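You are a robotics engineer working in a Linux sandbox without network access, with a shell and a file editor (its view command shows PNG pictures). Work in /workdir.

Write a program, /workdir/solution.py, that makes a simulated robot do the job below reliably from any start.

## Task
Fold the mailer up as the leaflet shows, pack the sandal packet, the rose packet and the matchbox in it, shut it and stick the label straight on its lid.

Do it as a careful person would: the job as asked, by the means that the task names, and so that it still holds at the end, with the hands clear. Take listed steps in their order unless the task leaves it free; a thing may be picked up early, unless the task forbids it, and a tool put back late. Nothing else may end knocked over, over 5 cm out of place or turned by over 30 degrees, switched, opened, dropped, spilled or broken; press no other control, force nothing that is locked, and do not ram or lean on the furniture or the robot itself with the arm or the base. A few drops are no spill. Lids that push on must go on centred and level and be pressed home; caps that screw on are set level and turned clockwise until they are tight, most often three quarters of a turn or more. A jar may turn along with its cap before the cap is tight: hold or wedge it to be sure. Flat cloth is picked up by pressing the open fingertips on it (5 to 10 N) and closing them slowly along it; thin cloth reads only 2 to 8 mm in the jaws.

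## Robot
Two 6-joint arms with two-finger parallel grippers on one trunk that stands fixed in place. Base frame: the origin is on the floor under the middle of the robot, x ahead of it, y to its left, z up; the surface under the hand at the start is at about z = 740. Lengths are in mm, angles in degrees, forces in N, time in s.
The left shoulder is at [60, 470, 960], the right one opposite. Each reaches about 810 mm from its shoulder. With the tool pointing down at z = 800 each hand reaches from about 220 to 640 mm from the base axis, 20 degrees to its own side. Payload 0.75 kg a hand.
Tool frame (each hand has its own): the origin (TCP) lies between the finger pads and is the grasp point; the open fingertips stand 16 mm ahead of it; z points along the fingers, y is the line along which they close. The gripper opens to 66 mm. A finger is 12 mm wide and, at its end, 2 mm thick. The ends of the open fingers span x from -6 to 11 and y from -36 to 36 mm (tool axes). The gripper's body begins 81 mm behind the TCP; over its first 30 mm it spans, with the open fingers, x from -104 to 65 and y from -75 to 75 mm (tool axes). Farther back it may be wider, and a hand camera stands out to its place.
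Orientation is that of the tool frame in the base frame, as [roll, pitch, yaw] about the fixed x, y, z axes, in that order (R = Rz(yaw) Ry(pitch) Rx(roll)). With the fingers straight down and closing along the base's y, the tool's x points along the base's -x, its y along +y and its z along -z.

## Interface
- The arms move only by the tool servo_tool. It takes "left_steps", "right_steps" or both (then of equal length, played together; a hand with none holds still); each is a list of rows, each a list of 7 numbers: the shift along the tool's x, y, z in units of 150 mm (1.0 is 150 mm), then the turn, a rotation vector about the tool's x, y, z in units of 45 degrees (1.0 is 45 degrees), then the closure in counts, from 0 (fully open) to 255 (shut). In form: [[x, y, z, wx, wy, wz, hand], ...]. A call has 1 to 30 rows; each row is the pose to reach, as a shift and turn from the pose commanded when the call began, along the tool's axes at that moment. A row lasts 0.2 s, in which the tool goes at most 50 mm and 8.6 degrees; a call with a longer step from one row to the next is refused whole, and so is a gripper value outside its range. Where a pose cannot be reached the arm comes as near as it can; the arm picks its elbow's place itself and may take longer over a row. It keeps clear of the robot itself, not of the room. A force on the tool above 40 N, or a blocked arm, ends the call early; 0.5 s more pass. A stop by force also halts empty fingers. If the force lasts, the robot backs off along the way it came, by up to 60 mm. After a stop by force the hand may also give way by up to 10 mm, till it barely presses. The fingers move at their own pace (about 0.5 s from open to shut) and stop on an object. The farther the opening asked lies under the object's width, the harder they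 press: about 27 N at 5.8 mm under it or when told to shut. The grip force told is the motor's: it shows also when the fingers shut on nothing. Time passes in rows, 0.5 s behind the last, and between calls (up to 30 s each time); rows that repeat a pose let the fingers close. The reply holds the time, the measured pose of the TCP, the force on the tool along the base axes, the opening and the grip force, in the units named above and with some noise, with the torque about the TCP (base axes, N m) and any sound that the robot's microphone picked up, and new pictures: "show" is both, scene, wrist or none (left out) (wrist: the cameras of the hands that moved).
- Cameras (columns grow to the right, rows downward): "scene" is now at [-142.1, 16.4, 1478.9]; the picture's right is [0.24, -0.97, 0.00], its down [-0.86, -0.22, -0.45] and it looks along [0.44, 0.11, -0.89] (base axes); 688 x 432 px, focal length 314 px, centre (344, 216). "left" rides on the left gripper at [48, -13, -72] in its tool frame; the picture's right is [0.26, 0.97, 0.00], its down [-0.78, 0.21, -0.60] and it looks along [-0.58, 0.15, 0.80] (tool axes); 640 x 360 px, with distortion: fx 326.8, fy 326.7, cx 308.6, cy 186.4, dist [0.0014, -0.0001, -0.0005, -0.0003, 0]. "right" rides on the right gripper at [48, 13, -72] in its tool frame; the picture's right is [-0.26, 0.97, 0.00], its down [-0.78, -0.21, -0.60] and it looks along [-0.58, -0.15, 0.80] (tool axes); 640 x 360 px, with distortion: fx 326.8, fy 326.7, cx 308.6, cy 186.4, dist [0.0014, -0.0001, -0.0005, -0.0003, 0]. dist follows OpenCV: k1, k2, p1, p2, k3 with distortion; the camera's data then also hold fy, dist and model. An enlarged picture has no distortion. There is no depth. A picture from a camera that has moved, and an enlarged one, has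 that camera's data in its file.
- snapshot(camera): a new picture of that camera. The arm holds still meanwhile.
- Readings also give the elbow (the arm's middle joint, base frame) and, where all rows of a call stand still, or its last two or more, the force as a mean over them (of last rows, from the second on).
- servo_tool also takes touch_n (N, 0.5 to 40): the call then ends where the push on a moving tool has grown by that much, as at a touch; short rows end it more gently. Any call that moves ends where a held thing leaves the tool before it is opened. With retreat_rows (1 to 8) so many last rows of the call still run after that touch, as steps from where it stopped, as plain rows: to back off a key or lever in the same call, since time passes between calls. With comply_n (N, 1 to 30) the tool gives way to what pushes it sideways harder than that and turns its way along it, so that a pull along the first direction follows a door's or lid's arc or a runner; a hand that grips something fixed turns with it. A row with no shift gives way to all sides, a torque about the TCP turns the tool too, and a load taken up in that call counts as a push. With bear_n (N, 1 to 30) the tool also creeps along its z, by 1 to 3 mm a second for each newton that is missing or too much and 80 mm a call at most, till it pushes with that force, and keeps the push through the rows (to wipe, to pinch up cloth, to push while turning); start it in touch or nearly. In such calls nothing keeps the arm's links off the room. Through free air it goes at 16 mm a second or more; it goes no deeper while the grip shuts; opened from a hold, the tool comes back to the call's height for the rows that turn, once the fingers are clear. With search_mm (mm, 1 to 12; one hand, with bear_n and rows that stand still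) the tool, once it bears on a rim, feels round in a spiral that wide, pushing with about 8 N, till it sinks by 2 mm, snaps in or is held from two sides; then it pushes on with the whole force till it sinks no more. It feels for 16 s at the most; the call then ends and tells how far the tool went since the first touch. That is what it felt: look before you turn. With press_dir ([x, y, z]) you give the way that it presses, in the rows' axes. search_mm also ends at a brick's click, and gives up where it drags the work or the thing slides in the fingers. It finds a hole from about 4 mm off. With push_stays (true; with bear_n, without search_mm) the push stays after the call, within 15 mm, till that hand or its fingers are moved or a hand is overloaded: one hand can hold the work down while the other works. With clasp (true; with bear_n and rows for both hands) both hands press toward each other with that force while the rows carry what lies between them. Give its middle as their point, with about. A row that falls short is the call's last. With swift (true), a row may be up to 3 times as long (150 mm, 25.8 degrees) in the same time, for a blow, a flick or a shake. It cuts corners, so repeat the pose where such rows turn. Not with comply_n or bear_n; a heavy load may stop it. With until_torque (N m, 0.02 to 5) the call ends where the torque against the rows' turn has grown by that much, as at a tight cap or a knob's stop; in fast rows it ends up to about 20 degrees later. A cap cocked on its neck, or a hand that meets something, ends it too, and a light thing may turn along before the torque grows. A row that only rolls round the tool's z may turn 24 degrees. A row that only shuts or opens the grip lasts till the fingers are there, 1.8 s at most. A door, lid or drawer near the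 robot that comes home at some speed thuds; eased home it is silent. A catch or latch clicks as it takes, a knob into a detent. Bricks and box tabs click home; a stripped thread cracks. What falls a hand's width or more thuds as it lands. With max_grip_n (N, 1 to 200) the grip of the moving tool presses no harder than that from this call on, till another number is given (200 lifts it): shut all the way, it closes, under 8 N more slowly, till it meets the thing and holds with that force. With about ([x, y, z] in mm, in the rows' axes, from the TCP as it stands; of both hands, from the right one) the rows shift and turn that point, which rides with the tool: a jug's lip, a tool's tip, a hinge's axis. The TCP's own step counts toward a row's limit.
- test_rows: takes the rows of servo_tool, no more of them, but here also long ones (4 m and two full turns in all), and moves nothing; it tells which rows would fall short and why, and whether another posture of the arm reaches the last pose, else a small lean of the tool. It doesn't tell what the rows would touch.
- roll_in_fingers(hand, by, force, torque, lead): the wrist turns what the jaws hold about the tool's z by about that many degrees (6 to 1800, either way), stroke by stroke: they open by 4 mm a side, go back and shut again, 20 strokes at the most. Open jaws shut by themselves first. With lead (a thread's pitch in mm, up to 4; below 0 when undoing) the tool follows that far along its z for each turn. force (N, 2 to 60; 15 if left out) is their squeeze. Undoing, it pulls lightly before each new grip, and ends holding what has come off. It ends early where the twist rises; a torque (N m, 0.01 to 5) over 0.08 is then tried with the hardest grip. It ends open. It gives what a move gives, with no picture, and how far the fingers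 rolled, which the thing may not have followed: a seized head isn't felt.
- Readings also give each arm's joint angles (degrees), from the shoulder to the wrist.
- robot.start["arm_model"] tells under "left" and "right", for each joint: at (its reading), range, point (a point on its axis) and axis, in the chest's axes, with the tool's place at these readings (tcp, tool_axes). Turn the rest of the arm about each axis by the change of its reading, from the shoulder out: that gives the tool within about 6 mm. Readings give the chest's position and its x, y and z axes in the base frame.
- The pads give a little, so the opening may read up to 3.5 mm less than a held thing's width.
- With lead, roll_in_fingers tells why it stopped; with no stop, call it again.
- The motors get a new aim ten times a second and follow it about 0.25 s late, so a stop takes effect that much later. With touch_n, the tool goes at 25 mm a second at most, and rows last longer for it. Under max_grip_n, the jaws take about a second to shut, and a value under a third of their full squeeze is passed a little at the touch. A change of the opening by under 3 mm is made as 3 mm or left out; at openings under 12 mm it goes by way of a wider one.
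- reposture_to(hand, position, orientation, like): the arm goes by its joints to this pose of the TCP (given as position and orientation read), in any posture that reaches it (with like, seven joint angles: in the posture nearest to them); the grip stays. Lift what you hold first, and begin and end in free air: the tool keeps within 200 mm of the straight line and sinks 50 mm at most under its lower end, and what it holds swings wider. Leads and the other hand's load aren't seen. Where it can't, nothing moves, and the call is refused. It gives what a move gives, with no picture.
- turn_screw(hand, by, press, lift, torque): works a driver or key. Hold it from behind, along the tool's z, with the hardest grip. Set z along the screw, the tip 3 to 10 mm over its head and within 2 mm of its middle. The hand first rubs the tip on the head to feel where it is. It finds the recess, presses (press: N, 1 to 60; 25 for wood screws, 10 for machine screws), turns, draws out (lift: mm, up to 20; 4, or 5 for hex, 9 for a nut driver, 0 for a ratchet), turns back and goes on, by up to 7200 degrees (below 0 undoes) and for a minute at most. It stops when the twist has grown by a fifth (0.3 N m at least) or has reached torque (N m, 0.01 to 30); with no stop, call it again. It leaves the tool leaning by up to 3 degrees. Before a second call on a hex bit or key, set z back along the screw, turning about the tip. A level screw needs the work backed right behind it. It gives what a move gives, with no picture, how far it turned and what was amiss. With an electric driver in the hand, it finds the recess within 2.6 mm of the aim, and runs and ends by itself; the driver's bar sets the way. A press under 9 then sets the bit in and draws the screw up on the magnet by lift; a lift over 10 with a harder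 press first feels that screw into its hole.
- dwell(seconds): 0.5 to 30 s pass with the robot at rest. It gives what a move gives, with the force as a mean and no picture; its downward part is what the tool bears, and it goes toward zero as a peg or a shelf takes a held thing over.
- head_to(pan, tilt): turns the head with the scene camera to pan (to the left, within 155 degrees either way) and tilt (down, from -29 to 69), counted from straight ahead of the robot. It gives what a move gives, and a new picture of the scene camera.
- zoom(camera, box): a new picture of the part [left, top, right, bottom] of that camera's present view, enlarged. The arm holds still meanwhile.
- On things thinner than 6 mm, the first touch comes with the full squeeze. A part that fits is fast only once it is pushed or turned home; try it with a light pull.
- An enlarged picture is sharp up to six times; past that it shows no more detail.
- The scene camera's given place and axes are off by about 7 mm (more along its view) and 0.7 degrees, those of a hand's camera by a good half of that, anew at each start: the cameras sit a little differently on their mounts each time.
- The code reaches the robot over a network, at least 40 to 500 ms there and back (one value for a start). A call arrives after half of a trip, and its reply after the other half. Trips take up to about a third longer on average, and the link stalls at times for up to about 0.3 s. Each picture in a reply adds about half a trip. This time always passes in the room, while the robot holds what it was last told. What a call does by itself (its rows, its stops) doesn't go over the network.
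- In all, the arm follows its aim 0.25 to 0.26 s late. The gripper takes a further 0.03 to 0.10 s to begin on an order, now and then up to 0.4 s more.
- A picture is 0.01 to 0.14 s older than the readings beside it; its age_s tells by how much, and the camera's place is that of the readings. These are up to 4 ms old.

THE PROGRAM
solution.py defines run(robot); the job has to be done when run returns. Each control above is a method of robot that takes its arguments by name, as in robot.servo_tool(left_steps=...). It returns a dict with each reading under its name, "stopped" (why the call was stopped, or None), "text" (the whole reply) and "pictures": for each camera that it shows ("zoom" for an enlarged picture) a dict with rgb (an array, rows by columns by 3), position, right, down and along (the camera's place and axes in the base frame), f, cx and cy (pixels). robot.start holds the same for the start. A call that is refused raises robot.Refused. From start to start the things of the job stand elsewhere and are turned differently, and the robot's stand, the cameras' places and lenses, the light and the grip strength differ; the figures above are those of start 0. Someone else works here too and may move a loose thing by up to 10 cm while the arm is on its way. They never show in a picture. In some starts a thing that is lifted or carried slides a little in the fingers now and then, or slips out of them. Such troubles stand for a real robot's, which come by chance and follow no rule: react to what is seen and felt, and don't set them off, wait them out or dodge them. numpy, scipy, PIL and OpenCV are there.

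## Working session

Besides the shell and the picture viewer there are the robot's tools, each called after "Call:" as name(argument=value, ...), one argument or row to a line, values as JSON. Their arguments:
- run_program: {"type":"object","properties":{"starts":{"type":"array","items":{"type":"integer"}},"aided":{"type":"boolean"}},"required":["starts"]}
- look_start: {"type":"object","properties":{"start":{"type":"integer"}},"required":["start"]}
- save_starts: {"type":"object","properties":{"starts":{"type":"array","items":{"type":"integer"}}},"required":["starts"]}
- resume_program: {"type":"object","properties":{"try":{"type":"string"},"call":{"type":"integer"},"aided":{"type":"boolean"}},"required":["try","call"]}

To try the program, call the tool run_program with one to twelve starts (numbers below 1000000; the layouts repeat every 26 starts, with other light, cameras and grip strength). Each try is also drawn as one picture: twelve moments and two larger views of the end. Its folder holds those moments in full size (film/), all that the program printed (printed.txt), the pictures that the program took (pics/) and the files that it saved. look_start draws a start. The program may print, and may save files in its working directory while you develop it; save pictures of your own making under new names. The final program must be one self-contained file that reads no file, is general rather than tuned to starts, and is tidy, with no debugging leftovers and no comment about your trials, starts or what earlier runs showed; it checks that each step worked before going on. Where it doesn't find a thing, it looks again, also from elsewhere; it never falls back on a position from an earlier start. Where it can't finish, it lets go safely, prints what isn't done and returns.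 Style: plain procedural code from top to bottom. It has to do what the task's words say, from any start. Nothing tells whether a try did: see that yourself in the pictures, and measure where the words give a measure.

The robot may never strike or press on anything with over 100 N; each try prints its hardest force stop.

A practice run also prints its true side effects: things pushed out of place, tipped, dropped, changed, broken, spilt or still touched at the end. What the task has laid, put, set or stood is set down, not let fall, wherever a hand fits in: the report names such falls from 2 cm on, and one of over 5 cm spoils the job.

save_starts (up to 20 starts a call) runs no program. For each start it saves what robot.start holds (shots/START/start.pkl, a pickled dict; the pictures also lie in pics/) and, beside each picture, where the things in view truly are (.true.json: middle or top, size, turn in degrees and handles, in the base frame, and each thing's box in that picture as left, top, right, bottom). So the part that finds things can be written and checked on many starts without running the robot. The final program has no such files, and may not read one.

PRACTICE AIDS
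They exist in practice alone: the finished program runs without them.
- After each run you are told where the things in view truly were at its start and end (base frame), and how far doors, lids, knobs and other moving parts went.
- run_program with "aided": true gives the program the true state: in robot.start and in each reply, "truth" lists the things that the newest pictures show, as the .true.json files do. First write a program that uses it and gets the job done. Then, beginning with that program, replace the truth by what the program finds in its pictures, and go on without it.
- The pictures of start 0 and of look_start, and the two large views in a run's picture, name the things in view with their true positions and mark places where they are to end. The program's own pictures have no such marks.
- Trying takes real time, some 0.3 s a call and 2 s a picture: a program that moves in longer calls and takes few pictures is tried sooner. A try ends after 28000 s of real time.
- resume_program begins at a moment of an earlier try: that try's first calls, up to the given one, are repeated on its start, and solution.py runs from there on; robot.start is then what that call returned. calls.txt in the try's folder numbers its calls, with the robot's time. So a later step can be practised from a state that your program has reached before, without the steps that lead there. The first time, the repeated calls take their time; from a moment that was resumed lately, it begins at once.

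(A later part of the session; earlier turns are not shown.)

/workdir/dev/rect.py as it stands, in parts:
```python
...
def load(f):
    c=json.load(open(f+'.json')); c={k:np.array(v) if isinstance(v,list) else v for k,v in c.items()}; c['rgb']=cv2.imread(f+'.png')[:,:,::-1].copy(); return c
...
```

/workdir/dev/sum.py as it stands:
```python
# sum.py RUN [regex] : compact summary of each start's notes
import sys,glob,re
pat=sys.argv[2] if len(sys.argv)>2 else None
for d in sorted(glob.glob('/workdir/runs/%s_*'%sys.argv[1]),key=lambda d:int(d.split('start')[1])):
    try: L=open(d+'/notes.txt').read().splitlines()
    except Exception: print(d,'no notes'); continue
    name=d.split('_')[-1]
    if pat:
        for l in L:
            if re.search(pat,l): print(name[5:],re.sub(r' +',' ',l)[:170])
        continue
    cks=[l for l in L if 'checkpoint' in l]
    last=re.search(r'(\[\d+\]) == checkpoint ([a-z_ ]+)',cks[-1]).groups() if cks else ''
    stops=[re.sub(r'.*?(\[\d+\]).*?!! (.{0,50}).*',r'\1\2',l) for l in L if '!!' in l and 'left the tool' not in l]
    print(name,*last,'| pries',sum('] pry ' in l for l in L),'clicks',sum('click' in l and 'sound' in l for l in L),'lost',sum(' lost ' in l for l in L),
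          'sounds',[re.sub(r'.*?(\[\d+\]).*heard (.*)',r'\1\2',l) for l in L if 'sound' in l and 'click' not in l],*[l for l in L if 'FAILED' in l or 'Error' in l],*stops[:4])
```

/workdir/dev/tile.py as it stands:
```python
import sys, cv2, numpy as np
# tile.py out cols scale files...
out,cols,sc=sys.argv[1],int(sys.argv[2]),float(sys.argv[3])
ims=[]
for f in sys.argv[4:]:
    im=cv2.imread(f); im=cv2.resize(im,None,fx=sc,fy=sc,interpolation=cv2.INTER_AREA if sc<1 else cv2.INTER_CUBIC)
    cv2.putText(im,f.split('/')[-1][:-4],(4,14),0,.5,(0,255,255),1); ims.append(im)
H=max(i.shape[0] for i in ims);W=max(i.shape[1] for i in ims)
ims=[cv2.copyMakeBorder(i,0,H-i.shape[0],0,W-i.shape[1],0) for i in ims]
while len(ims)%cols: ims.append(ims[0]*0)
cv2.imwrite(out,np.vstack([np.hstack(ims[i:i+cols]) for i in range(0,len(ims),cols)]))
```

```bash
cd /workdir && python3 dev/sum.py 071; for s in 3 2; do echo; awk '/checkpoint after raise_sides/{p=1} p' runs/071_start$s/notes.txt | sed -E 's/ +/ /g' | cut -c1-175; done
```

```text
start0 [293] locked  | pries 6 clicks 1 lost 0 sounds [] [342] FAILED the left side is not locked [330]stopped in row 11 (left hand): the force on the to
start2 [243] after raise_sides  | pries 6 clicks 0 lost 0 sounds [] [306] FAILED the right side is not locked
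start3 [259] locked  | pries 4 clicks 1 lost 0 sounds [] [308] FAILED the left side is not locked [296]stopped in row 8 (left hand): the force on the too
start4 [253] locked  | pries 4 clicks 1 lost 0 sounds [] [303] FAILED the left side is not locked [291]stopped in row 11 (left hand): the force on the to
start8 [279] locked  | pries 4 clicks 1 lost 0 sounds [] [329] FAILED the left side is not locked [317]stopped in row 10 (left hand): the force on the to
start9 [242] after raise_sides  | pries 4 clicks 0 lost 0 sounds [] [305] FAILED the right side is not locked [132]stopped in row 1 (right hand): the force on the to
start10 [243] after raise_sides  | pries 6 clicks 0 lost 0 sounds [] [306] FAILED the right side is not locked
start12 [34] after survey_table  | pries 0 clicks 0 lost 0 sounds [] [47] FAILED the rose packet was not found
start14 [251] locked  | pries 4 clicks 1 lost 0 sounds [] [309] FAILED the left side is not locked
start15 [315] locked  | pries 8 clicks 1 lost 0 sounds [] [364] FAILED the left side is not locked [352]stopped in row 9 (left hand): the force on the too

[230] == checkpoint after raise_sides [358, -10, 741] y-88 t0 iR=10
[237] stand_walls l tip [-86. 26.1 47.9] lag [0.1 1.8 0.7] F [-2.7 -1.5 7.8] o42.8
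[239] stand_walls l tip [-90.2 6.7 41.3] lag [ 4.2 -2.4 1.4] F [-4.3 -2.2 10.2] o41.9
[246] roll_side r tip [81.8 -3.1 73.5] lag [-0.7 0.1 -0. ] F [ 9.2 -4.9 1.4] o45.9
[247] roll_side r tip [76.2 -1. 37.3] lag [-2.3 -1.9 -0. ] F [-1. -0.1 5.6] o42.5
[248] !! stopped in row 16 (right hand): the held thing left the tool; the commanded pose is now the measured one
[249] roll_side r tip [85.5 -0.4 17.7] lag [-1.4 -2.4 -4.1] F [ 0.4 -0.1 -0.5] o8.4
[251] sound heard click
[251] seat_side r tip [84.6 1.9 12.2] lag [-1.4 -4.7 -5.1] F [ 7.9 -3.4 8.9] o6.5
[259] look [0.96] [363.7 -13.7 -87.3] front=87? back=85? ro=89? rt=82? ri=93? lfe=82? lbe=83? lo=41?
[259] == checkpoint locked [360, -11, 741] y-87 t0 iL=9
[266] roll_side l tip [-82.1 -4.8 74.1] lag [ 1. 1.8 -0.6] F [-9.8 -5.3 1.7] o45.6
[267] roll_side l tip [-76.5 -2.5 36.3] lag [ 2.8 -0.4 1. ] F [2.4 0.8 5.1] o43.1
[268] roll_side l tip [-84.5 -2.7 12.7] lag [ 0.3 -0.2 0.9] F [ 9.9 3.5 -3.5] o9.6
[270] seat_side l tip [-83.2 -0.2 11. ] lag [-0.1 -2.6 -4. ] F [-8.7 -3.6 8.7] o6.2
[278] click_side l tip [-83.7 -3.2 50.2] lag [ 0.5 0.3 -0.1] F [ 4. 1.8 14.2] o16.1
[279] click_side l tip [-84. -3.5 50.1] lag [ 0.8 0.5 -0.1] F [-0.2 -0.3 23.3] o15.5
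[287] look [0.76, 0.92] [367. -9.8 -88.2] front=88? back=86? lo=48? lt=23? li=26? rfe=89? rbe=89? ro=89?
[294] roll_side l tip [-78.7 -4.9 71.3] lag [-0.5 2. -0.4] F [-8.6 -3.5 1.3] o45.9
[295] roll_side l tip [-77.2 -2.8 44.1] lag [ 3.4 -0.1 -7. ] F [-6.5 -5.8 16.7] o42.8
[296] !! stopped in row 8 (left hand): the force on the tool passed its limit at 46 N (the readings are from after the stop); the commanded pose is now the measured one
[297] roll_side l tip [-81.6 5.1 42. ] lag [0. 0. 0.] F [-6.1 -4. 2.1] o29.1
[306] look [0.79, 0.92] [370.1 -8.3 -88.9] ERR[-1.4 -0.3 0. ] front=88? back=86? lo=43? lt=34? li=21? rfe=89? rbe=89? ro=89?
[307] end [367, -6, 741] y-89 t0 wR=0
[308] FAILED the left side is not locked

[243] == checkpoint after raise_sides [370, -36, 741] y-86 t0 tR=1 iR=11
[250] stand_walls l tip [-87.5 25.8 47. ] lag [1.7 1.9 1.7] F [1.5 3.1 9.2] o43.0
[252] stand_walls l tip [-89.8 8.9 41. ] lag [ 3.9 -4.5 1.8] F [-0.7 2.2 8.8] o42.1
[259] roll_side r tip [82.9 -3.8 74.8] lag [-1.9 0.8 -1.3] F [ 8.4 -6.6 2.3] o46.0
[260] roll_side r tip [75.3 -2.1 37.6] lag [-1.5 -0.8 -0.3] F [ 0.1 -0.4 5.2] o42.3
[261] roll_side r tip [84. -1.6 15.8] lag [ 0.2 -1.3 -2.2] F [-10.1 6.5 -1.9] o9.2
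[263] seat_side r tip [83.2 0.9 11.1] lag [ 0.1 -3.7 -4. ] F [ 5.3 -3.6 7. ] o9.2
[271] click_side r tip [80.9 -3. 50.5] lag [ 2.3 0.1 -0.4] F [-4.5 3.7 12.4] o15.6
[272] click_side r tip [81.4 -3.3 49.9] lag [1.8 0.4 0.2] F [-6.4 6. 20.1] o15.2
[279] look [0.74, 0.94] [375.1 -37.2 -85.8] front=78? back=66? ro=51? rt=51(44) ri=21(59) lfe=84? lbe=84? lo=41?
[286] stand_walls l tip [-87.1 20.6 46.9] lag [0.5 1.2 1.3] F [0.6 0.3 6.3] o42.8
[288] stand_walls l tip [-90.6 8.1 41.1] lag [ 4. -3.6 1.6] F [ 4.1 5. 11.2] o42.1
[295] roll_side r tip [72.3 -2.8 58. ] lag [ 1.7 -0.2 -0.7] F [ 4.9 -4.7 2.2] o46.0
[296] roll_side r tip [71. -2.1 47.5] lag [ 2.5 -0.7 -10.4] F [ 4.7 -6.7 20.7] o41.4
[304] look [0.75, 0.89] [377.2 -38.1 -86. ] front=78? back=66? ro=51? rt=53(44) ri=17(58) lfe=83? lbe=79? lo=41?
[305] end [373, -40, 741] y-86 t0 tR=44 iR=59
[306] FAILED the right side is not locked
```

```bash
cd /workdir && for s in 0 4 8 14 15 9 10; do echo "-- $s"; awk '/checkpoint after raise_sides/{p=1} p' runs/071_start$s/notes.txt | grep -v "checkpoint\|FAILED\| end " | awk '{print} /look/{n++; if(n==2)exit}' | sed -E 's/ +/ /g; s/ F \[[^]]*\]//; s/; the comm.*//; s/stopped in //; s/ERR\[[^]]*\]//; s/\?//g' | cut -c1-135 | grep -v "o4[56]\.\|stand_walls.* 4[67]\.[0-9]\] lag"; done
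```

```text
-- 0
[265] stand_walls l tip [-90.7 8.5 40.5] lag [ 4.9 -4.2 2.2] o42.2
[273] roll_side r tip [77. -1.9 37. ] lag [-3.3 -1. 0.3] o43.1
[274] !! row 16 (right hand): the held thing left the tool
[275] roll_side r tip [85.8 -2. 13.8] lag [-1.5 -0.8 -0.2] o8.7
[277] seat_side r tip [84.9 -0.4 11.1] lag [-1.7 -2.5 -4. ] o6.3
[285] click_side r tip [84.2 -3.4 49.6] lag [-1. 0.4 0.4] o15.8
[286] sound heard click
[286] click_side r tip [84.2 -3.7 49.5] lag [-1. 0.7 0.5] o15.4
[293] look [0.96] [369.5 -11.7 -88.7]  front=88 back=85 ro=89 rt=82 ri=93 lfe=83 lbe=83 lo=40
[301] roll_side l tip [-75.6 -1.8 37.4] lag [ 1.8 -1.1 -0.1] o42.9
[302] roll_side l tip [-84.1 -2.9 12.9] lag [-0.1 -0.1 0.7] o9.9
[304] seat_side l tip [-82.5 -1. 11.7] lag [-0.7 -1.9 -4.6] o6.3
[312] click_side l tip [-84.3 -4. 49.2] lag [1. 1. 0.8] o16.0
[313] click_side l tip [-84.7 -4.4 49.1] lag [1.4 1.4 0.9] o15.4
[321] look [0.77, 0.91] [370.7 -10.2 -88.7] front=88 back=86 lo=49 lt=24 li=25 rfe=89 rbe=89 ro=89
-- 4
[224] stand_walls l tip [-88. 24.6 45.9] lag [1.9 2.1 2.7] o43.0
[226] stand_walls l tip [-89.5 7.4 40. ] lag [ 3.2 -3. 2.7] o41.8
[234] roll_side r tip [77.6 -0.4 36.4] lag [-3.8 -2.5 0.9] o43.4
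[235] !! row 16 (right hand): the held thing left the tool
[236] roll_side r tip [86.8 0.5 16.5] lag [-2.5 -3.4 -2.9] o8.0
[238] seat_side r tip [85.8 1.2 10.2] lag [-2.5 -4.1 -3.2] o6.3
[246] sound heard click
[246] click_side r tip [83.3 -4.2 50.8] lag [-0.1 1.3 -0.7] o16.2
[253] look [0.91] [361.7 -35.3 -89.2]  front=87 back=86 ro=89 rt=81 ri=93 lfe=82 lbe=86 lo=41
[261] roll_side l tip [-75.5 -3. 37.1] lag [1.7 0. 0.2] o43.0
[262] !! row 16 (left hand): the held thing left the tool
[263] roll_side l tip [-83.3 -2.4 14.7] lag [-1. -0.5 -1.1] o8.3
[265] seat_side l tip [-83. -1.2 11.7] lag [-0.2 -1.7 -4.7] o8.8
[273] click_side l tip [-82.6 -3.1 52.9] lag [-0.6 0.1 -2.9] o15.8
[274] click_side l tip [-83.8 -3.1 52.5] lag [ 0.6 0.2 -2.5] o15.8
[282] look [0.71, 0.89] [363. -32.1 -89. ]  front=88 back=86 lo=46 lt=10 li=11 rfe=89 rbe=89 ro=89
-- 8
[252] stand_walls l tip [-88.9 5.6 40.7] lag [ 2.9 -1.2 2. ] o42.0
[260] roll_side r tip [76.6 -2.7 36.4] lag [-2.7 -0.3 0.9] o43.0
[261] !! row 16 (right hand): the held thing left the tool
[262] roll_side r tip [84.5 -1.6 15.9] lag [-0.3 -1.3 -2.4] o7.7
[264] seat_side r tip [83.5 1.4 11.1] lag [-0.3 -4.2 -4. ] o6.3
[272] sound heard click
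[272] click_side r tip [84.5 -3.1 50.5] lag [-1.3 0.1 -0.5] o16.1
[279] look [0.94] [362.8 -37.4 -90.5] front=88 back=86 ro=89 rt=82(88) ri=93 lfe=82 lbe=86 lo=41
[287] roll_side l tip [-75.1 -1.4 37.4] lag [ 1.4 -1.5 -0.1] o43.0
[288] !! row 16 (left hand): the held thing left the tool
[289] roll_side l tip [-82.7 -1.9 14.4] lag [-1.5 -1. -0.8] o8.0
[291] seat_side l tip [-82.7 -0.5 12.2] lag [-0.5 -2.4 -5.2] o5.9
[299] click_side l tip [-83.6 -4.2 49.7] lag [0.4 1.2 0.3] o15.7
[300] click_side l tip [-84. -4.4 49.6] lag [0.8 1.3 0.4] o15.7
[308] look [0.86] [364.8 -33. -90.5] front=88 back=86 lo=43 lt=86 li=93 rfe=89 rbe=89 ro=88
-- 14
[224] stand_walls l tip [-88.5 7.4 42.2] lag [ 2.9 -3. 0.6] o43.0
[232] roll_side r tip [75.8 -2.9 36.5] lag [-1.9 -0.1 0.7] o42.8
[233] !! row 16 (right hand): the held thing left the tool
[234] roll_side r tip [85.9 -1.4 15.1] lag [-1.6 -1.6 -1.6] o9.2
[236] seat_side r tip [83.6 2.6 12.6] lag [-0.3 -5.4 -5.6] o6.7
[244] sound heard click
[244] click_side r tip [82.8 -3.6 50.2] lag [ 0.3 0.6 -0.1] o16.2
[251] look [0.95] [374.2 35.4 -88.7] front=87 back=85 ro=89 rt=82 ri=93 lfe=83 lbe=81 lo=32
[259] roll_side l tip [-77. -3.6 35.1] lag [3.2 0.5 2.2] o43.7
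[260] roll_side l tip [-88.5 -1. 12.1] lag [ 4.1 -2.1 1.5] o9.2
[262] seat_side l tip [-79.7 -1.3 13.2] lag [-3.3 -1.6 -6.1] o0.8
[270] click_side l tip [-85.8 -2.7 49. ] lag [ 2.5 -0.3 1. ] o16.0
[271] click_side l tip [-86.6 -1.6 48.7] lag [ 3.3 -1.3 1.3] o16.0
[279] look [0.79, 0.95] [376.5 37.2 -88.8] front=88 back=86 lo=40 lt=-1 li=6 rfe=89 rbe=89 ro=89
-- 15
[287] stand_walls l tip [-89.6 7.6 41.2] lag [ 4. -3. 1.5] o42.3
[295] roll_side r tip [78. -2.3 35.2] lag [-4.2 -0.7 2. ] o42.9
[296] !! row 15 (right hand): the held thing left the tool
[298] roll_side r tip [86.5 -3.1 13.1] lag [-2.3 0.1 0.4] o9.0
[300] seat_side r tip [85.8 -0.7 10.4] lag [-2.3 -2.3 -3.4] o6.4
[308] sound heard click
[308] click_side r tip [84.4 -3.3 50.5] lag [-1.2 0.3 -0.5] o16.2
[315] look [0.96] [355.8 -14.9 -85.8] front=88 back=86 ro=89 rt=82 ri=93 lfe=83 lbe=84 lo=38
[323] roll_side l tip [-77. -2.2 36.7] lag [ 3.2 -0.7 0.6] o42.9
[324] roll_side l tip [-83. -3.2 14.1] lag [-1.2 0.3 -0.5] o8.1
[326] seat_side l tip [-82.2 -0.8 10.5] lag [-1.1 -2.1 -3.4] o6.1
[334] click_side l tip [-84.3 -3.8 49.4] lag [1. 0.9 0.6] o15.7
[335] click_side l tip [-84.6 -3.9 49.2] lag [1.4 0.9 0.8] o15.7
[343] look [0.86] [358.5 -14. -85.6]  front=88 back=86 lo=46 lt=86 li=93 rfe=89 rbe=89 ro=89
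-- 9
[251] stand_walls l tip [-90.8 7.5 41.6] lag [ 5. -3. 1.1] o42.9
[259] roll_side r tip [75.3 -2.7 37.3] lag [-1.5 -0.3 -0.1] o43.0
[260] roll_side r tip [84.4 -2. 13.1] lag [-0.1 -1. 0.5] o9.6
[262] seat_side r tip [84.5 -0.7 10.5] lag [-1.2 -2.3 -3.5] o6.2
[270] click_side r tip [82.7 -3. 51.2] lag [ 0.5 -0. -1.2] o15.8
[271] click_side r tip [83.3 -3.1 50.8] lag [-0. 0.1 -0.8] o15.5
[278] look [0.79, 0.87] [361.4 25.1 -95.3] front=79 back=67 ro=52 rt=40 ri=13 lfe=84 lbe=84 lo=41
[287] stand_walls l tip [-91.6 6.8 41.7] lag [ 5.1 -2.4 1. ] o42.9
[295] roll_side r tip [71.7 -2.2 48.9] lag [ 1.9 -0.6 -11.5] o41.6
[303] look [0.69, 0.85] [361. 23.3 -95.8] front=79 back=66 ro=52 rt=43 ri=9 lfe=84 lbe=80 lo=40
-- 10
[252] stand_walls l tip [-92.1 9.9 40.8] lag [ 6.2 -5.5 2. ] o41.8
[260] roll_side r tip [75.7 -1.4 37.6] lag [-1.9 -1.5 -0.4] o43.3
[261] roll_side r tip [86. -0.2 13.3] lag [-1.7 -2.7 0.3] o9.5
[263] seat_side r tip [85.8 1.6 9.9] lag [-2.3 -4.5 -2.8] o6.5
[271] click_side r tip [82.9 -2.6 49.7] lag [ 0.3 -0.4 0.3] o16.0
[272] click_side r tip [83.5 -2.5 49.4] lag [-0.2 -0.4 0.6] o15.6
[279] look [0.62, 0.82] [352.1 -24.1 -90.6]  front=78 back=66 ro=51 rt=47(35) ri=17 lfe=84 lbe=77 lo=36
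[288] stand_walls l tip [-93.5 4.8 38.4] lag [ 5.4 -0.2 4.3] o42.9
[296] roll_side r tip [72.9 -0.4 47.9] lag [ 0.7 -2.3 -11. ] o42.9
[304] look [0.62, 0.83] [353.8 -26.4 -91.4]  front=78 back=67 ro=47 rt=55(36) ri=50 lfe=85 lbe=74 lo=22
```

```bash
cd /workdir && ls runs/071_start3/pics | tail -12; ls runs/071_start3/film; cat dev/load.py; python3 - <<'E'
import sys; sys.path.insert(0,'/workdir/dev')
import pickle
for s in (0,3,4,8,15,14,2,9,10):
    L=pickle.load(open(f'/workdir/runs/071_start{s}/log.pkl','rb'))['log']
    print('--',s)
    for e in L:
        if e['n']>235 and e['name']=='zoom':
            T={t['name'][7:]:round(t['now']) for t in e['reply'].get('truth',[]) if 'now' in t and not any(w in t['name'] for w in('lid','tuck'))}
            print(e['n'],' '.join(''.join(w[0] for w in k.split())+'=%d'%v for k,v in T.items()))
E
```

```text
273_zoom.json
273_zoom.png
304_zoom.json
304_zoom.png
334_zoom.json
334_zoom.png
354_zoom.json
354_zoom.png
355_zoom.json
355_zoom.png
356_scene.json
356_scene.png
00_0s.png
01_31s.png
02_86s.png
03_114s.png
04_162s.png
05_207s.png
06_297s.png
07_369s.png
08_516s.png
09_643s.png
10_840s.png
11_873s.png
import glob,pickle,sys
for f in sorted(glob.glob('/workdir/src/*.py')): exec(open(f).read())
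np.set_printoptions(precision=2,suppress=True,linewidth=200)
def note(*a): print(*a)
def loadlog(run):
    d=pickle.load(open(f'/workdir/runs/{run}/log.pkl','rb')); S.update(d['S']); return d['log']
def loadpic(run,name):
    import json
    f=f'/workdir/runs/{run}/pics/{name}'; c=json.load(open(f+'.json')); c['rgb']=cv2.imread(f+'.png')[:,:,::-1].copy(); return camera_of(c)
def jac(h,q):
    p,R=forward(h,q); J=np.zeros((6,6))
    for j in range(6):
        d=np.zeros(6); d[j]=.01; p2,R2=forward(h,q+d); J[:3,j]=(p2-p)/1000/np.radians(.01); J[3:,j]=turn_of(R2@R.T)/.01
    return J
exec(open('/workdir/dev/common.py').read())
def zooms(run):
    "yield (log entry, camera with corrected pose, truth dict)"
    log=loadlog(run); E=[e for e in log if e['name']=='zoom']; F=sorted(glob.glob(f'/workdir/runs/{run}/pics/*_zoom.png'),key=lambda f:int(f.split('/')[-1].split('_')[0]))[-len(E):]
    for e,f in zip(E,F):
        c=dict(loadpic(run,f.split('/')[-1][:-4]),p=S['scene']['p'],R=S['scene']['R']); yield e,c,{t['name']:t for t in e['reply'].get('truth',[])}
def true_angles(T): return {n:T['mailer '+l]['now'] for n,l in LONG.items() if 'mailer '+l in T}
-- 0
243 liw=12
256 riw=13
293 liw=12
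321 
340 
341 
-- 3
259 liw=9
287 
306 
307 
-- 4
253 
282 
301 
302 
-- 8
243 riw=9 rwt=2
279 rwt=88
308 rwt=89
327 
328 
-- 15
239 riw=1 liw=12
252 liw=14 riw=1
265 liw=14 riw=11
278 riw=13 liw=14
315 liw=14
343 
362 
363 
-- 14
251 liw=8 lwt=1
279 liw=6 lwt=-1
307 liw=19 lwt=1
308 liw=19 lwt=1
-- 2
243 riw=11 rwt=1
279 rwt=44 riw=60
304 rwt=44 riw=59
305 rwt=44 riw=59
-- 9
242 liw=7 lwt=1
278 liw=7 lwt=1
303 liw=7 lwt=1
304 liw=7 lwt=1
-- 10
243 riw=12
279 rwt=36
304 rwt=36
305 rwt=36
```

```bash
cd /workdir && python3 - <<'E'
import pickle
L=pickle.load(open(f'/workdir/runs/071_start3/log.pkl','rb'))['log']
for e in L:
    if e['n'] in (259,287,307): print(e['n'],e['args'],[t['name'] for t in e['reply'].get('truth',[])])
E
python3 dev/tile.py view/a.png 2 0.9 runs/071_start3/pics/304_zoom.png runs/071_start3/pics/334_zoom.png runs/071_start8/pics/$(ls runs/071_start8/pics | grep zoom.png | tail -3 | head -1) runs/071_start4/pics/$(ls runs/071_start4/pics | grep zoom.png | tail -3 | head -1)
```

```text
259 {'camera': 'scene', 'box': [269, 185, 433, 288]} ['mailer', 'sandal packet', 'mailer inside', 'rose packet', 'matchbox', 'label', 'purple pot', 'red pot', 'green pot', 'yellow pot', 'short divider', 'short divider', 'long divider', 'gift box', 'brass burner', 'mailer left inner wall']
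287 {'camera': 'scene', 'box': [273, 185, 438, 288]} ['mailer', 'sandal packet', 'mailer inside', 'rose packet', 'matchbox', 'label', 'purple pot', 'red pot', 'green pot', 'yellow pot', 'short divider', 'short divider', 'long divider', 'gift box', 'brass burner', 'mailer right lid wing']
307 {'camera': 'scene', 'box': [252, 168, 459, 298]} ['mailer', 'sandal packet', 'mailer inside', 'rose packet', 'matchbox', 'label', 'purple pot', 'red pot', 'green pot', 'yellow pot', 'short divider', 'short divider', 'long divider', 'gift box', 'brass burner', 'mailer right lid wing']
```

View /workdir/view/a.png

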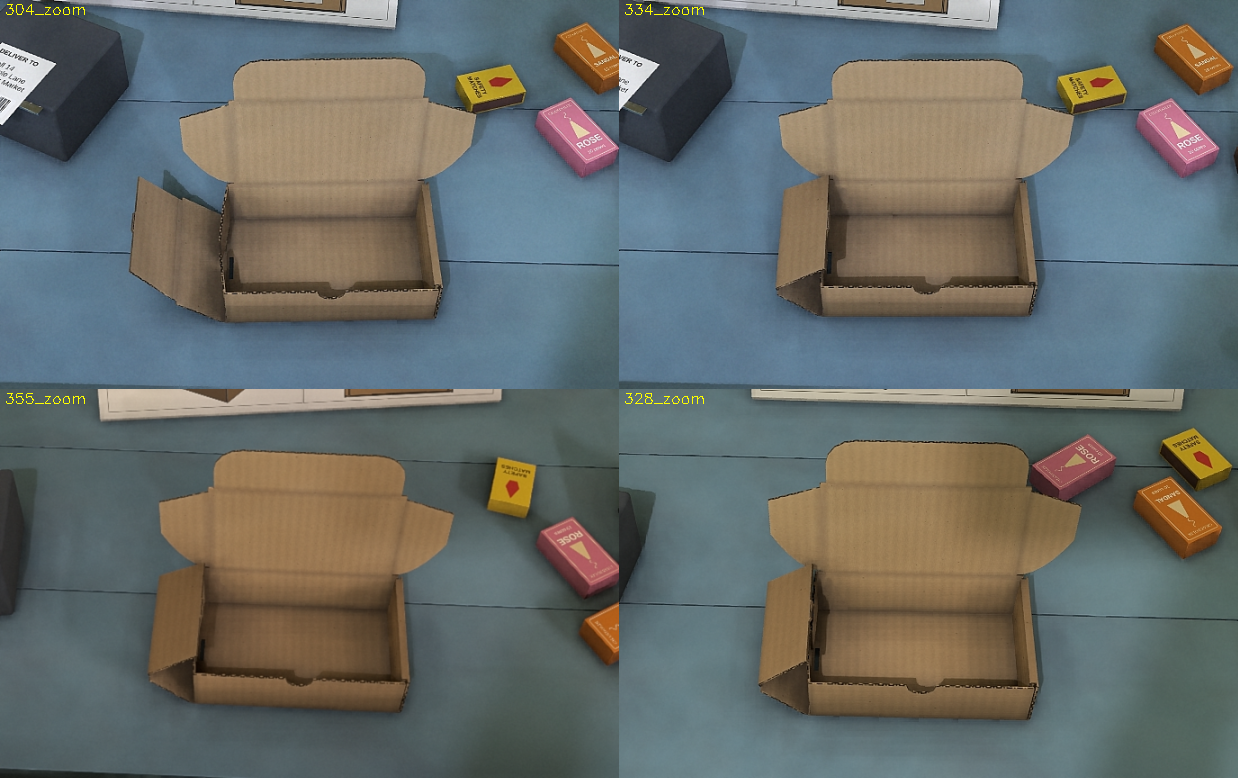

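```bash
cd /workdir && python3 - <<'E'
import pickle
L=pickle.load(open(f'/workdir/runs/071_start3/log.pkl','rb'))['log']
for e in L:
    if e['n'] in (258,259): print(e['n'],e['name'],list(e['reply']),e['reply'].get('clock'))
for e in L:
    if 263<=e['n']<=274: r=e['reply']; print(e['n'],e['name'],r.get('clock'),r.get('left_opening'),r.get('left_grasp_force'),r.get('left_wrist_force'),r.get('right_opening'),r.get('right_wrist_force'))
E
ls runs/071_start3/*.pkl | tr '\n' ' '; sed -n 1,12p runs/071_start12/notes.txt | tail -6; tail -8 runs/071_start12/notes.txt
```

```text
258 servo_tool ['stopped', 'text', 'clock', 'left_position', 'left_orientation', 'left_wrist_force', 'left_ft_torque', 'left_opening', 'left_grasp_force', 'left_joint angles', 'left_elbow', 'right_position', 'right_orientation', 'right_wrist_force', 'right_ft_torque', 'right_opening', 'right_grasp_force', 'right_joint angles', 'right_elbow', "right joints allow a turn about the tool's z of", 'chest position', 'chest axes', 'head pan, tilt', 'truth'] 732.1
259 zoom ['stopped', 'text', '4.19 times; it has an f, cx and cy of its own', 'truth'] None
263 servo_tool 745.5 42.8 0.0 [-0.9, -0.2, -0.1] 5.6 [-0.2, -0.7, 11.2]
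264 servo_tool 751.8 45.9 0.0 [-5.3, 5.6, 1.8] 5.6 [-0.4, 0.1, 11.6]
265 servo_tool 753.5 45.6 0.0 [0.5, 0.4, 5.7] 5.6 [0.0, -0.5, 12.2]
266 servo_tool 758.1 45.6 0.0 [-5.7, 9.5, 1.7] 5.6 [0.3, -0.3, 11.5]
267 servo_tool 761.7 43.1 0.0 [0.9, -2.4, 5.1] 5.6 [0.9, 0.0, 11.1]
268 servo_tool 766.2 9.6 0.6 [4.0, -9.7, -3.5] 5.6 [0.1, 0.7, 12.0]
269 servo_tool 768.8 6.2 3.7 [0.8, 2.3, -6.0] 5.6 [-0.2, -1.5, 11.2]
270 servo_tool 771.7 6.2 3.8 [-4.0, 8.5, 8.7] 5.6 [0.3, 1.5, 12.1]
271 servo_tool 772.9 6.2 3.0 [-2.8, 5.5, 7.1] 5.6 [0.2, -0.3, 11.7]
272 servo_tool 775.3 22.0 0.2 [-2.5, 3.0, -0.3] 5.6 [0.2, -0.7, 11.9]
273 servo_tool 777.1 22.0 0.1 [0.6, 0.6, -5.5] 5.6 [0.0, 0.7, 12.2]
274 servo_tool 783.9 16.1 0.2 [-5.2, 6.2, 1.2] 5.6 [0.1, -0.5, 11.5]
runs/071_start3/ck_110.pkl runs/071_start3/ck_142.pkl runs/071_start3/ck_160.pkl runs/071_start3/ck_178.pkl runs/071_start3/ck_204.pkl runs/071_start3/ck_230.pkl runs/071_start3/ck_259.pkl runs/071_start3/ck_34.pkl runs/071_start3/ck_84.pkl runs/071_start3/ck_97.pkl runs/071_start3/log.pkl [34] == checkpoint seen [312, 28, 741] y-87 t0 iL=0
[34] == checkpoint after survey_table [312, 28, 741] y-87 t0 iL=0
[34] route [316.6  28.4 -87.1] [349. -44. -87.] 6.18
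[34] aside rose packet [ 585.6 -119.2  -92.5] (0, 15, 0) [ 595. -290.  -60.]
[36]   hover rose packet [0.71] [0.3 0.3 0.3]
[38] rose packet r tip [160.5 260.3   4.6] lag [0.3 0.9 3.4] F [ 3.8 -6.   3.3] o37.1 7.6
[34] == checkpoint after survey_table [312, 28, 741] y-87 t0 iL=0
[34] route [316.6  28.4 -87.1] [349. -44. -87.] 6.18
[34] aside rose packet [ 585.6 -119.2  -92.5] (0, 15, 0) [ 595. -290.  -60.]
[36]   hover rose packet [0.71] [0.3 0.3 0.3]
[38] rose packet r tip [160.5 260.3   4.6] lag [0.3 0.9 3.4] F [ 3.8 -6.   3.3] o37.1 7.6
[41] rose packet [0.0] None
[46] end [312, 28, 741] y-87 t0 iL=0
[47] FAILED the rose packet was not found
```

```bash
cd /workdir && python3 - <<'E'
import pickle
L=pickle.load(open(f'/workdir/runs/071_start12/log.pkl','rb'))['log']
for e in L:
    if 37<=e['n']<=41: r=e['reply']; print(e['n'],e['name'],r.get('clock'),r.get('right_opening'),r.get('right_grasp_force'),r['stopped'])
for s in (0,3,4,8,15,14,2,9,10):
  L=pickle.load(open(f'/workdir/runs/071_start{s}/log.pkl','rb'))['log']
  N=[int(l[1:l.index(']')]) for l in open(f'/workdir/runs/071_start{s}/notes.txt') if 'seat_side' in l]
  for n in N:
    o=[]
    for e in L:
      if n-5<=e['n']<=n+3:
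        T={t['name'][7:]:round(t['now']) for t in e['reply'].get('truth',[]) if 'now' in t and not any(w in t['name'] for w in('lid','tuck'))}
        o.append(','.join(''.join(w[0] for w in k.split())+'%d'%v for k,v in T.items()))
    print(s,n,' | '.join(o))
E
```

```text
37 servo_tool 114.9 53.9 0.1 None
38 servo_tool 118.1 37.1 7.6 None
39 servo_tool 119.7 37.8 0.8 None
40 servo_tool 126.0 37.1 7.5 None
41 zoom None None None None
0 277 riw31,rwt26,lwt1,lbe79,low35,lfe81,liw12,row91,rfe90,rbe90 | rwt88,riw30,row88,rfe89,lbe78,lwt1,low32,lfe80,rbe89,liw12 | riw102,row90,rwt78,rfe89,rbe89,lbe78,lwt1,low33,lfe81,liw12 | riw101,row90,rwt78,rfe89,rbe89,lwt1,lbe78,low33,lfe81,liw12 | riw102,row90,rwt79,rfe89,rbe89,lwt1,lbe78,low34,lfe81,liw12 | riw102,row90,rwt79,rfe90,rbe90,lwt1,lbe79,low34,lfe81,liw12 | riw102,row90,rwt79,rfe90,rbe90,lwt1,lbe79,low34,lfe81,liw12 | riw101,row90,rfe89,rwt78,rbe89,lwt1,lbe79,low34,lfe81,liw12 | rwt78,lwt1,lbe79,low34,lfe81,liw12,rfe89,riw101,row90
0 304 riw92,row90,rwt89,rfe89,rbe89,liw40,lwt14,low13,fw87 | riw91,row90,rwt89,rfe89,liw40,lwt15,rbe89,low90,lfe90 | lwt22,riw91,row90,rwt89,liw99,rfe89,low90,lfe90,rbe89,lbe90 | low91,liw129,riw91,row90,rwt89,lfe90,lwt49,rfe89,lbe90,rbe89 | liw125,low90,riw91,row90,rwt90,lfe90,lwt54,rfe90,lbe90,rbe90 | liw124,low90,riw91,row90,rwt90,lfe90,lwt55,rfe89,lbe90,rbe89 | liw124,low90,riw91,row90,rwt90,lfe90,lwt55,rfe89,lbe90,rbe89 | low90,liw121,riw91,row90,rwt90,lfe90,rfe89,lwt47,lbe90,rbe89 | riw91,row90,rwt90,rfe89,liw73,rbe89,lwt30,lfe85,low51,lbe87
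3 251 riw25,rwt30,lbe79,low30,lfe82,lwt1,liw9,row90,rfe90 | rwt85,riw34,row85,rfe89,lbe79,low30,lfe82,lwt1,rbe90,liw9 | riw98,row90,rwt82,rfe89,rbe89,lbe80,lwt1,low36,lfe83,liw9 | riw97,row90,rwt82,rfe89,rbe89,lbe80,lwt1,low36,lfe83,liw9 | riw97,row90,rwt83,rfe89,rbe89,lbe80,lwt1,low35,lfe83,liw9 | riw93,row90,rwt87,rfe90,rbe90,lbe80,low34,lwt1,lfe82,liw9 | riw93,row90,rwt87,rfe90,rbe90,lbe80,low33,lwt1,lfe82,liw9 | riw92,row89,rfe89,rwt87,rbe89,lbe80,low33,lwt1,lfe82,liw9 | rwt87,lbe80,low33,lwt1,lfe82,liw9,rfe89,riw92,row89
3 270 riw93,row90,rwt88,rfe89,rbe89,liw40,lwt15,fw87,low10 | riw93,row90,rwt88,rfe89,liw40,lwt14,rbe89,low90,lfe90 | lwt20,riw93,row90,rwt88,liw104,rfe89,low89,lfe89,rbe89,lbe89 | low91,liw127,riw92,row90,rwt88,rfe89,lwt51,lfe90,lbe90,rbe89 | liw125,low90,riw92,row90,rwt88,rfe90,lwt54,lfe90,lbe90,rbe90 | liw125,low90,riw92,row90,rwt88,rfe89,lfe90,lwt55,lbe90,rbe89 | liw124,low90,riw92,row90,rwt88,rfe89,lfe90,lwt55,lbe90,rbe89 | low90,liw121,riw92,row90,rwt88,rfe89,lfe90,lwt47,lbe90,rbe89 | riw92,row90,rwt89,rfe89,liw72,rbe89,lwt30,lfe85,low50,lbe87
4 238 riw30,lwt1,rwt24,low40,lbe83,liw12,lfe82,row91,rfe90 | rwt86,riw34,row88,rfe89,lwt1,low40,lbe83,liw12,lfe82,rbe90 | riw103,row90,rwt77,rfe89,lwt1,rbe89,low40,lbe83,liw12,lfe82 | riw102,row90,rwt77,rfe89,rbe89,lwt1,low38,lbe82,lfe80,liw12 | riw102,row90,rwt78,rfe90,rbe90,lwt1,lbe82,low38,lfe81,liw12 | row90,riw99,rfe90,rwt82,rbe90,lwt1,lbe83,low38,lfe81,liw12 | row90,riw99,rfe90,rwt82,rbe90,lwt1,lbe83,low38,lfe81,liw12 | riw98,row89,rfe89,rwt81,rbe89,lwt1,lbe82,low38,lfe81,liw12 | rwt81,lwt1,lbe82,low38,lfe81,liw12,rfe89,riw98,row89
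4 265 riw92,row90,rwt88,rfe90,liw42,lwt13,rbe90,low90,lfe90 | lwt19,riw92,row90,rwt88,liw100,rfe90,low90,lfe90,rbe90,lbe90 | liw128,low90,riw92,row90,rwt88,lwt47,rfe90,lfe90,lbe90,rbe90 | liw128,low90,riw92,row90,rwt88,lwt48,rfe90,lfe90,lbe90,rbe90 | liw127,low90,riw92,row90,rwt88,lwt48,rfe90,lfe90,lbe90,rbe90 | liw127,low90,riw92,row90,rwt89,rfe90,lwt48,lfe90,lbe90,rbe90 | liw127,low90,riw92,row90,rwt89,rfe90,lwt48,lfe90,lbe90,rbe90 | low90,liw124,riw92,row90,rwt89,rfe90,lfe90,lwt40,lbe90,rbe90 | riw91,row90,rwt89,rfe90,liw72,rbe90,lwt26,lfe85,low50
8 264 riw23,lwt1,rwt33,low44,lbe82,liw12,lfe83,row90,rfe90 | rwt90,riw30,row87,rfe89,lwt1,low43,lbe82,liw12,lfe83,rbe90 | riw100,row90,rwt80,rfe89,lwt1,rbe89,low41,lbe84,liw12,lfe84 | riw100,row90,rwt80,rfe89,lwt1,rbe89,low41,lbe83,liw12,lfe84 | riw99,row90,rwt81,rfe89,lwt1,rbe89,low42,lbe82,liw12,lfe83 | riw94,row90,rfe90,rwt86,rbe90,lwt1,low41,lbe83,liw12,lfe83 | riw94,row90,rfe90,rwt86,rbe90,lwt1,low41,lbe83,liw12,lfe83 | riw94,row89,rfe89,rwt86,lwt1,rbe89,low41,lbe83,liw12,lfe83 | lwt1,rwt86,low41,lbe83,liw12,lfe83,rfe89,riw94,row89
8 291 riw92,row90,rwt89,rfe89,liw42,lwt14,rbe89,low90,lfe90 | riw92,lwt21,row90,liw99,rwt89,rfe89,low88,lfe89,rbe89,lbe89 | liw128,low90,riw92,row90,rwt89,lwt48,rfe89,lfe90,lbe90,rbe89 | liw127,low90,riw92,row90,rwt89,lwt49,rfe89,lfe90,lbe90,rbe89 | liw125,low90,riw91,row90,rwt89,lwt54,rfe90,lfe90,lbe90,rbe90 | liw124,low90,riw91,row90,rwt89,rfe89,lwt55,lfe90,lbe90,rbe89 | liw124,low90,riw91,row90,rwt89,rfe89,lwt55,lfe90,lbe90,rbe89 | low90,liw120,riw91,row90,rwt89,lfe89,rfe89,lwt46,lbe89,rbe89 | riw91,row90,rwt90,rfe89,liw72,rbe89,lwt30,lfe85,low51,lbe87
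15 300 rwt94,riw29,row88,rfe89,lbe81,low29,lfe83,rbe89,lwt1,liw14 | row90,riw96,rfe89,rwt84,rbe89,lbe83,lwt1,low34,lfe82,liw14 | row89,riw95,rfe89,rwt84,rbe89,lwt1,low38,lbe84,lfe82,liw14 | row89,riw95,rfe89,rwt85,rbe89,lwt1,lbe84,low37,lfe82,liw14 | riw95,row90,rfe89,rwt86,rbe89,lwt1,lbe83,low36,lfe82,liw14 | riw94,row90,rfe90,rwt87,rbe90,lbe83,lwt1,low34,lfe82,liw14 | riw93,row90,rfe90,rwt87,rbe90,lbe83,lwt1,low34,lfe82,liw14 | riw92,row89,rfe89,rwt87,rbe89,lbe83,lwt1,low34,lfe82,liw14 | rwt87,lbe83,lwt1,low34,lfe82,liw14,rfe89,riw92,row89
15 326 riw92,row90,rwt89,rfe90,rbe90,liw34,lwt12,fw88,low19 | riw91,row90,rwt89,rfe90,liw37,lwt17,rbe90,low90,lfe90 | lwt33,riw91,row90,rwt89,liw92,rfe90,low88,lfe89,rbe90,lbe89 | liw128,low91,riw91,row90,rwt90,lfe90,rfe90,lwt50,lbe90,rbe90 | liw125,low90,riw91,row90,rwt90,lfe90,rfe90,lwt54,lbe90,rbe90 | low90,liw124,riw91,row90,rwt90,rfe90,lfe90,lwt55,lbe90,rbe90 | low90,liw124,riw91,row90,rwt90,rfe90,lfe90,lwt55,lbe90,rbe90 | low90,liw119,riw91,row90,rwt90,lfe89,rfe90,lwt46,lbe89,rbe90 | riw90,row90,rwt90,rfe90,liw72,rbe90,lwt30,lfe85,low51
14 236 riw25,rwt32,lbe79,lwt1,low36,lfe81,liw8,row90,rfe90 | rwt82,riw38,row86,rfe89,lbe79,lwt1,low36,lfe81,rbe91,liw8 | riw97,row89,rwt82,rfe89,rbe89,lbe79,lwt1,low35,lfe81,liw8 | riw97,row89,rwt82,rfe89,rbe89,lbe78,lwt1,low34,lfe81,liw8 | riw98,row90,rwt82,rfe90,rbe90,lbe79,low33,lwt1,lfe81,liw8 | riw95,row90,rwt85,rfe90,rbe90,lbe79,low32,lwt1,lfe80,liw8 | riw95,row90,rwt85,rfe90,rbe90,lbe79,low32,lwt1,lfe80,liw8 | riw95,row89,rwt84,rfe89,rbe89,lbe79,low32,lwt1,lfe80,liw8 | rwt84,lbe79,low32,lwt1,lfe80,liw8,rfe89,riw95,row89
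14 262 riw91,row90,rwt89,rfe90,liw6,rbe90,lwt-1,low26,fw87 | riw91,row90,rwt89,rfe90,rbe90,lfe81,lwt-1,lbe81,liw6 | riw91,row90,rwt89,rfe90,lfe82,rbe90,low36,lbe81,lwt-1,liw6 | riw91,row90,rwt89,low38,rfe90,lfe82,lbe82,lwt-1,rbe90,liw6 | riw91,row90,rwt90,rfe90,low40,lfe86,lbe85,lwt-1,rbe90,liw6 | riw91,row90,rwt90,rfe89,lfe94,low40,lbe94,rbe89,lwt-1,liw6 | riw91,row90,rwt90,rfe89,lfe94,low40,lbe94,rbe89,lwt-1,liw6 | riw91,row90,rwt90,rfe89,lfe83,low40,lbe87,rbe89,lwt-1,liw6 | riw91,row90,rwt90,rfe89,rbe89,lfe83,lwt-1,liw6,low40,lbe87
14 290 riw90,row90,rwt90,rfe90,rbe90,liw42,lwt16,fw88,low0 | riw90,row90,rwt90,rfe90,rbe90,lfe83,lbe87,low26,lwt1 | riw90,row90,rwt90,rfe90,lfe83,rbe90,lbe87,low26,lwt1,liw19 | riw90,row90,rwt90,rfe90,lfe83,low26,lbe85,lwt1,rbe90,liw19 | riw90,row90,rwt91,rfe90,lfe82,low26,lbe81,rbe90,lwt1,liw19 | riw90,row90,rwt91,rfe90,lfe94,low26,lbe93,rbe90,lwt1,liw19 | riw90,row90,rwt91,rfe90,lfe94,low26,lbe93,rbe90,lwt1,liw19 | riw90,row90,rwt91,rfe90,lfe83,low26,lbe87,rbe90,lwt1,liw19 | riw90,row90,rwt91,rfe90,rbe90,lfe83,low26,lwt1,liw19,lbe87
2 263 lwt1,liw12,low49,lbe82,lfe83,riw11,rwt1,row51,rfe84 | riw28,lwt1,liw12,low48,rwt24,lbe82,lfe83,row91,rfe90 | rwt76,riw42,row86,lwt1,rfe89,liw12,low48,lbe82,lfe83,rbe90 | riw100,row89,rwt76,rfe89,lwt1,low44,rbe89,liw12,lbe80,lfe83 | riw101,row90,rwt75,rfe89,lwt1,low44,rbe89,liw12,lbe81,lfe83 | riw102,row90,rwt73,rfe90,lwt1,rbe90,low44,liw12,lbe81,lfe83 | riw102,row90,rwt73,rfe90,lwt1,rbe90,low44,liw12,lbe81,lfe83 | riw94,row89,rwt71,rfe89,lwt1,rbe89,low44,liw12,lbe81,lfe83 | lwt1,riw60,low44,liw12,lbe80,lfe82,rwt44,rfe84,row53
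9 262 lwt1,low39,lbe80,lfe82,liw7,riw10,rwt2,row50,rfe84 | riw23,rwt32,lwt1,low39,lbe80,lfe82,liw7,row91,rfe90,rbe91 | rwt71,riw47,row88,rfe89,lwt1,low38,lbe80,lfe82,liw7,rbe92 | riw113,row90,rwt64,rfe90,rbe90,lwt1,low37,lbe80,lfe82,liw7 | riw116,row90,rwt64,rfe90,rbe90,lwt1,low36,lbe80,lfe82,liw7 | row90,riw116,rfe90,rwt63,rbe90,lwt1,low36,lbe80,lfe82,liw7 | row90,riw116,rfe90,rwt63,rbe90,lwt1,low36,lbe80,lfe82,liw7 | row89,riw109,rfe89,rwt59,rbe89,lwt1,low36,lbe80,lfe82,liw7 | riw69,lwt1,low38,lbe80,lfe82,liw7,rwt37,rfe85,row52,rbe87
10 263 lwt1,low34,lbe74,lfe80,liw11,riw12,rwt1,row51,rfe84 | riw29,rwt28,lwt1,low33,lbe74,lfe80,liw11,row91,rfe90,rbe90 | rwt70,riw46,row87,rfe89,lwt1,low33,lbe74,lfe80,rbe90,liw11 | riw112,row90,rwt64,rfe90,rbe90,lwt1,low31,lbe74,lfe80,liw11 | riw116,row90,rwt64,rfe90,rbe90,lwt1,lbe74,low31,lfe80,liw11 | riw116,row90,rwt63,rfe90,rbe90,lwt1,lbe74,low31,lfe80,liw11 | riw116,row90,rwt63,rfe90,rbe90,lwt1,lbe74,low31,lfe80,liw11 | riw106,row89,rfe89,rwt58,rbe89,lwt1,lbe74,low31,lfe80,liw11 | riw68,lwt1,lbe74,low32,lfe80,rwt36,liw11,rfe85,row53,rbe88
```

```bash
cd /workdir && cat > dev/tr.py <<'E'
# tr.py RUN_START first last [keys] : true angles call by call
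import pickle,sys
AB={'front wall':'F','back wall':'B','lid':'lid','tuck flap':'tuck'}
def short(n): n=n[7:]; return AB.get(n,''.join(w[0] for w in n.split()))
def table(run,a,b,keys=None):
    for e in pickle.load(open(f'/workdir/runs/{run}/log.pkl','rb'))['log']:
        if a<=e['n']<=b:
            T={short(t['name']):round(t['now']) for t in e['reply'].get('truth',[]) if 'now' in t}
            yield e,{k:v for k,v in T.items() if not keys or k in keys}
if __name__=='__main__':
    last=None
    for e,T in table(sys.argv[1],int(sys.argv[2]),int(sys.argv[3]),sys.argv[4].split(',') if len(sys.argv)>4 else None):
        s=' '.join('%s%d'%kv for kv in sorted(T.items()))
        if s!=last and s: print(e['n'],s,end=' | ')
        last=s
    print()
E
for s in 0 3 4 8 14 15 2 9 10; do n=$(grep -m1 stand_walls runs/071_start$s/notes.txt | sed -E 's/\[([0-9]+)\].*/\1/'); echo -n "$s ($n): "; python3 dev/tr.py 071_start$s $((n-7)) $((n+16)) F,B; done
```

```text
0 (263): 257 B61 F72 | 259 B61 F87 | 260 B61 F86 | 261 F86 | 266 F87 | 268 B83 F87 | 269 B83 | 270 B83 F87 | 
3 (237): 231 B61 F72 | 233 B61 F87 | 234 B61 F86 | 235 F86 | 242 B86 F86 | 
4 (224): 218 B62 F71 | 220 B61 F86 | 222 F86 | 224 F85 | 226 F86 | 229 B84 F86 | 230 B84 | 231 B84 F86 | 
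8 (250): 244 B62 F72 | 246 B62 F87 | 248 F86 | 253 F87 | 255 B86 F87 | 256 B86 | 257 B86 F87 | 
14 (222): 216 B61 F73 | 218 B61 F87 | 219 B61 F86 | 220 F86 | 225 F87 | 227 B85 F87 | 
15 (285): 279 B64 F77 | 281 B63 F87 | 283 F87 | 285 F86 | 287 F87 | 290 B88 F87 | 291 B88 | 292 B88 F87 | 
2 (250): 244 B61 F72 | 246 B61 F87 | 247 B61 F86 | 248 F86 | 255 B82 F86 | 
9 (249): 243 B60 F73 | 245 B60 F87 | 247 F86 | 252 F87 | 254 B79 F87 | 
10 (250): 244 B61 F71 | 246 B61 F87 | 247 B61 F86 | 248 F85 | 252 F86 | 255 B79 F86 | 256 B79 | 257 B79 F86 | 
```

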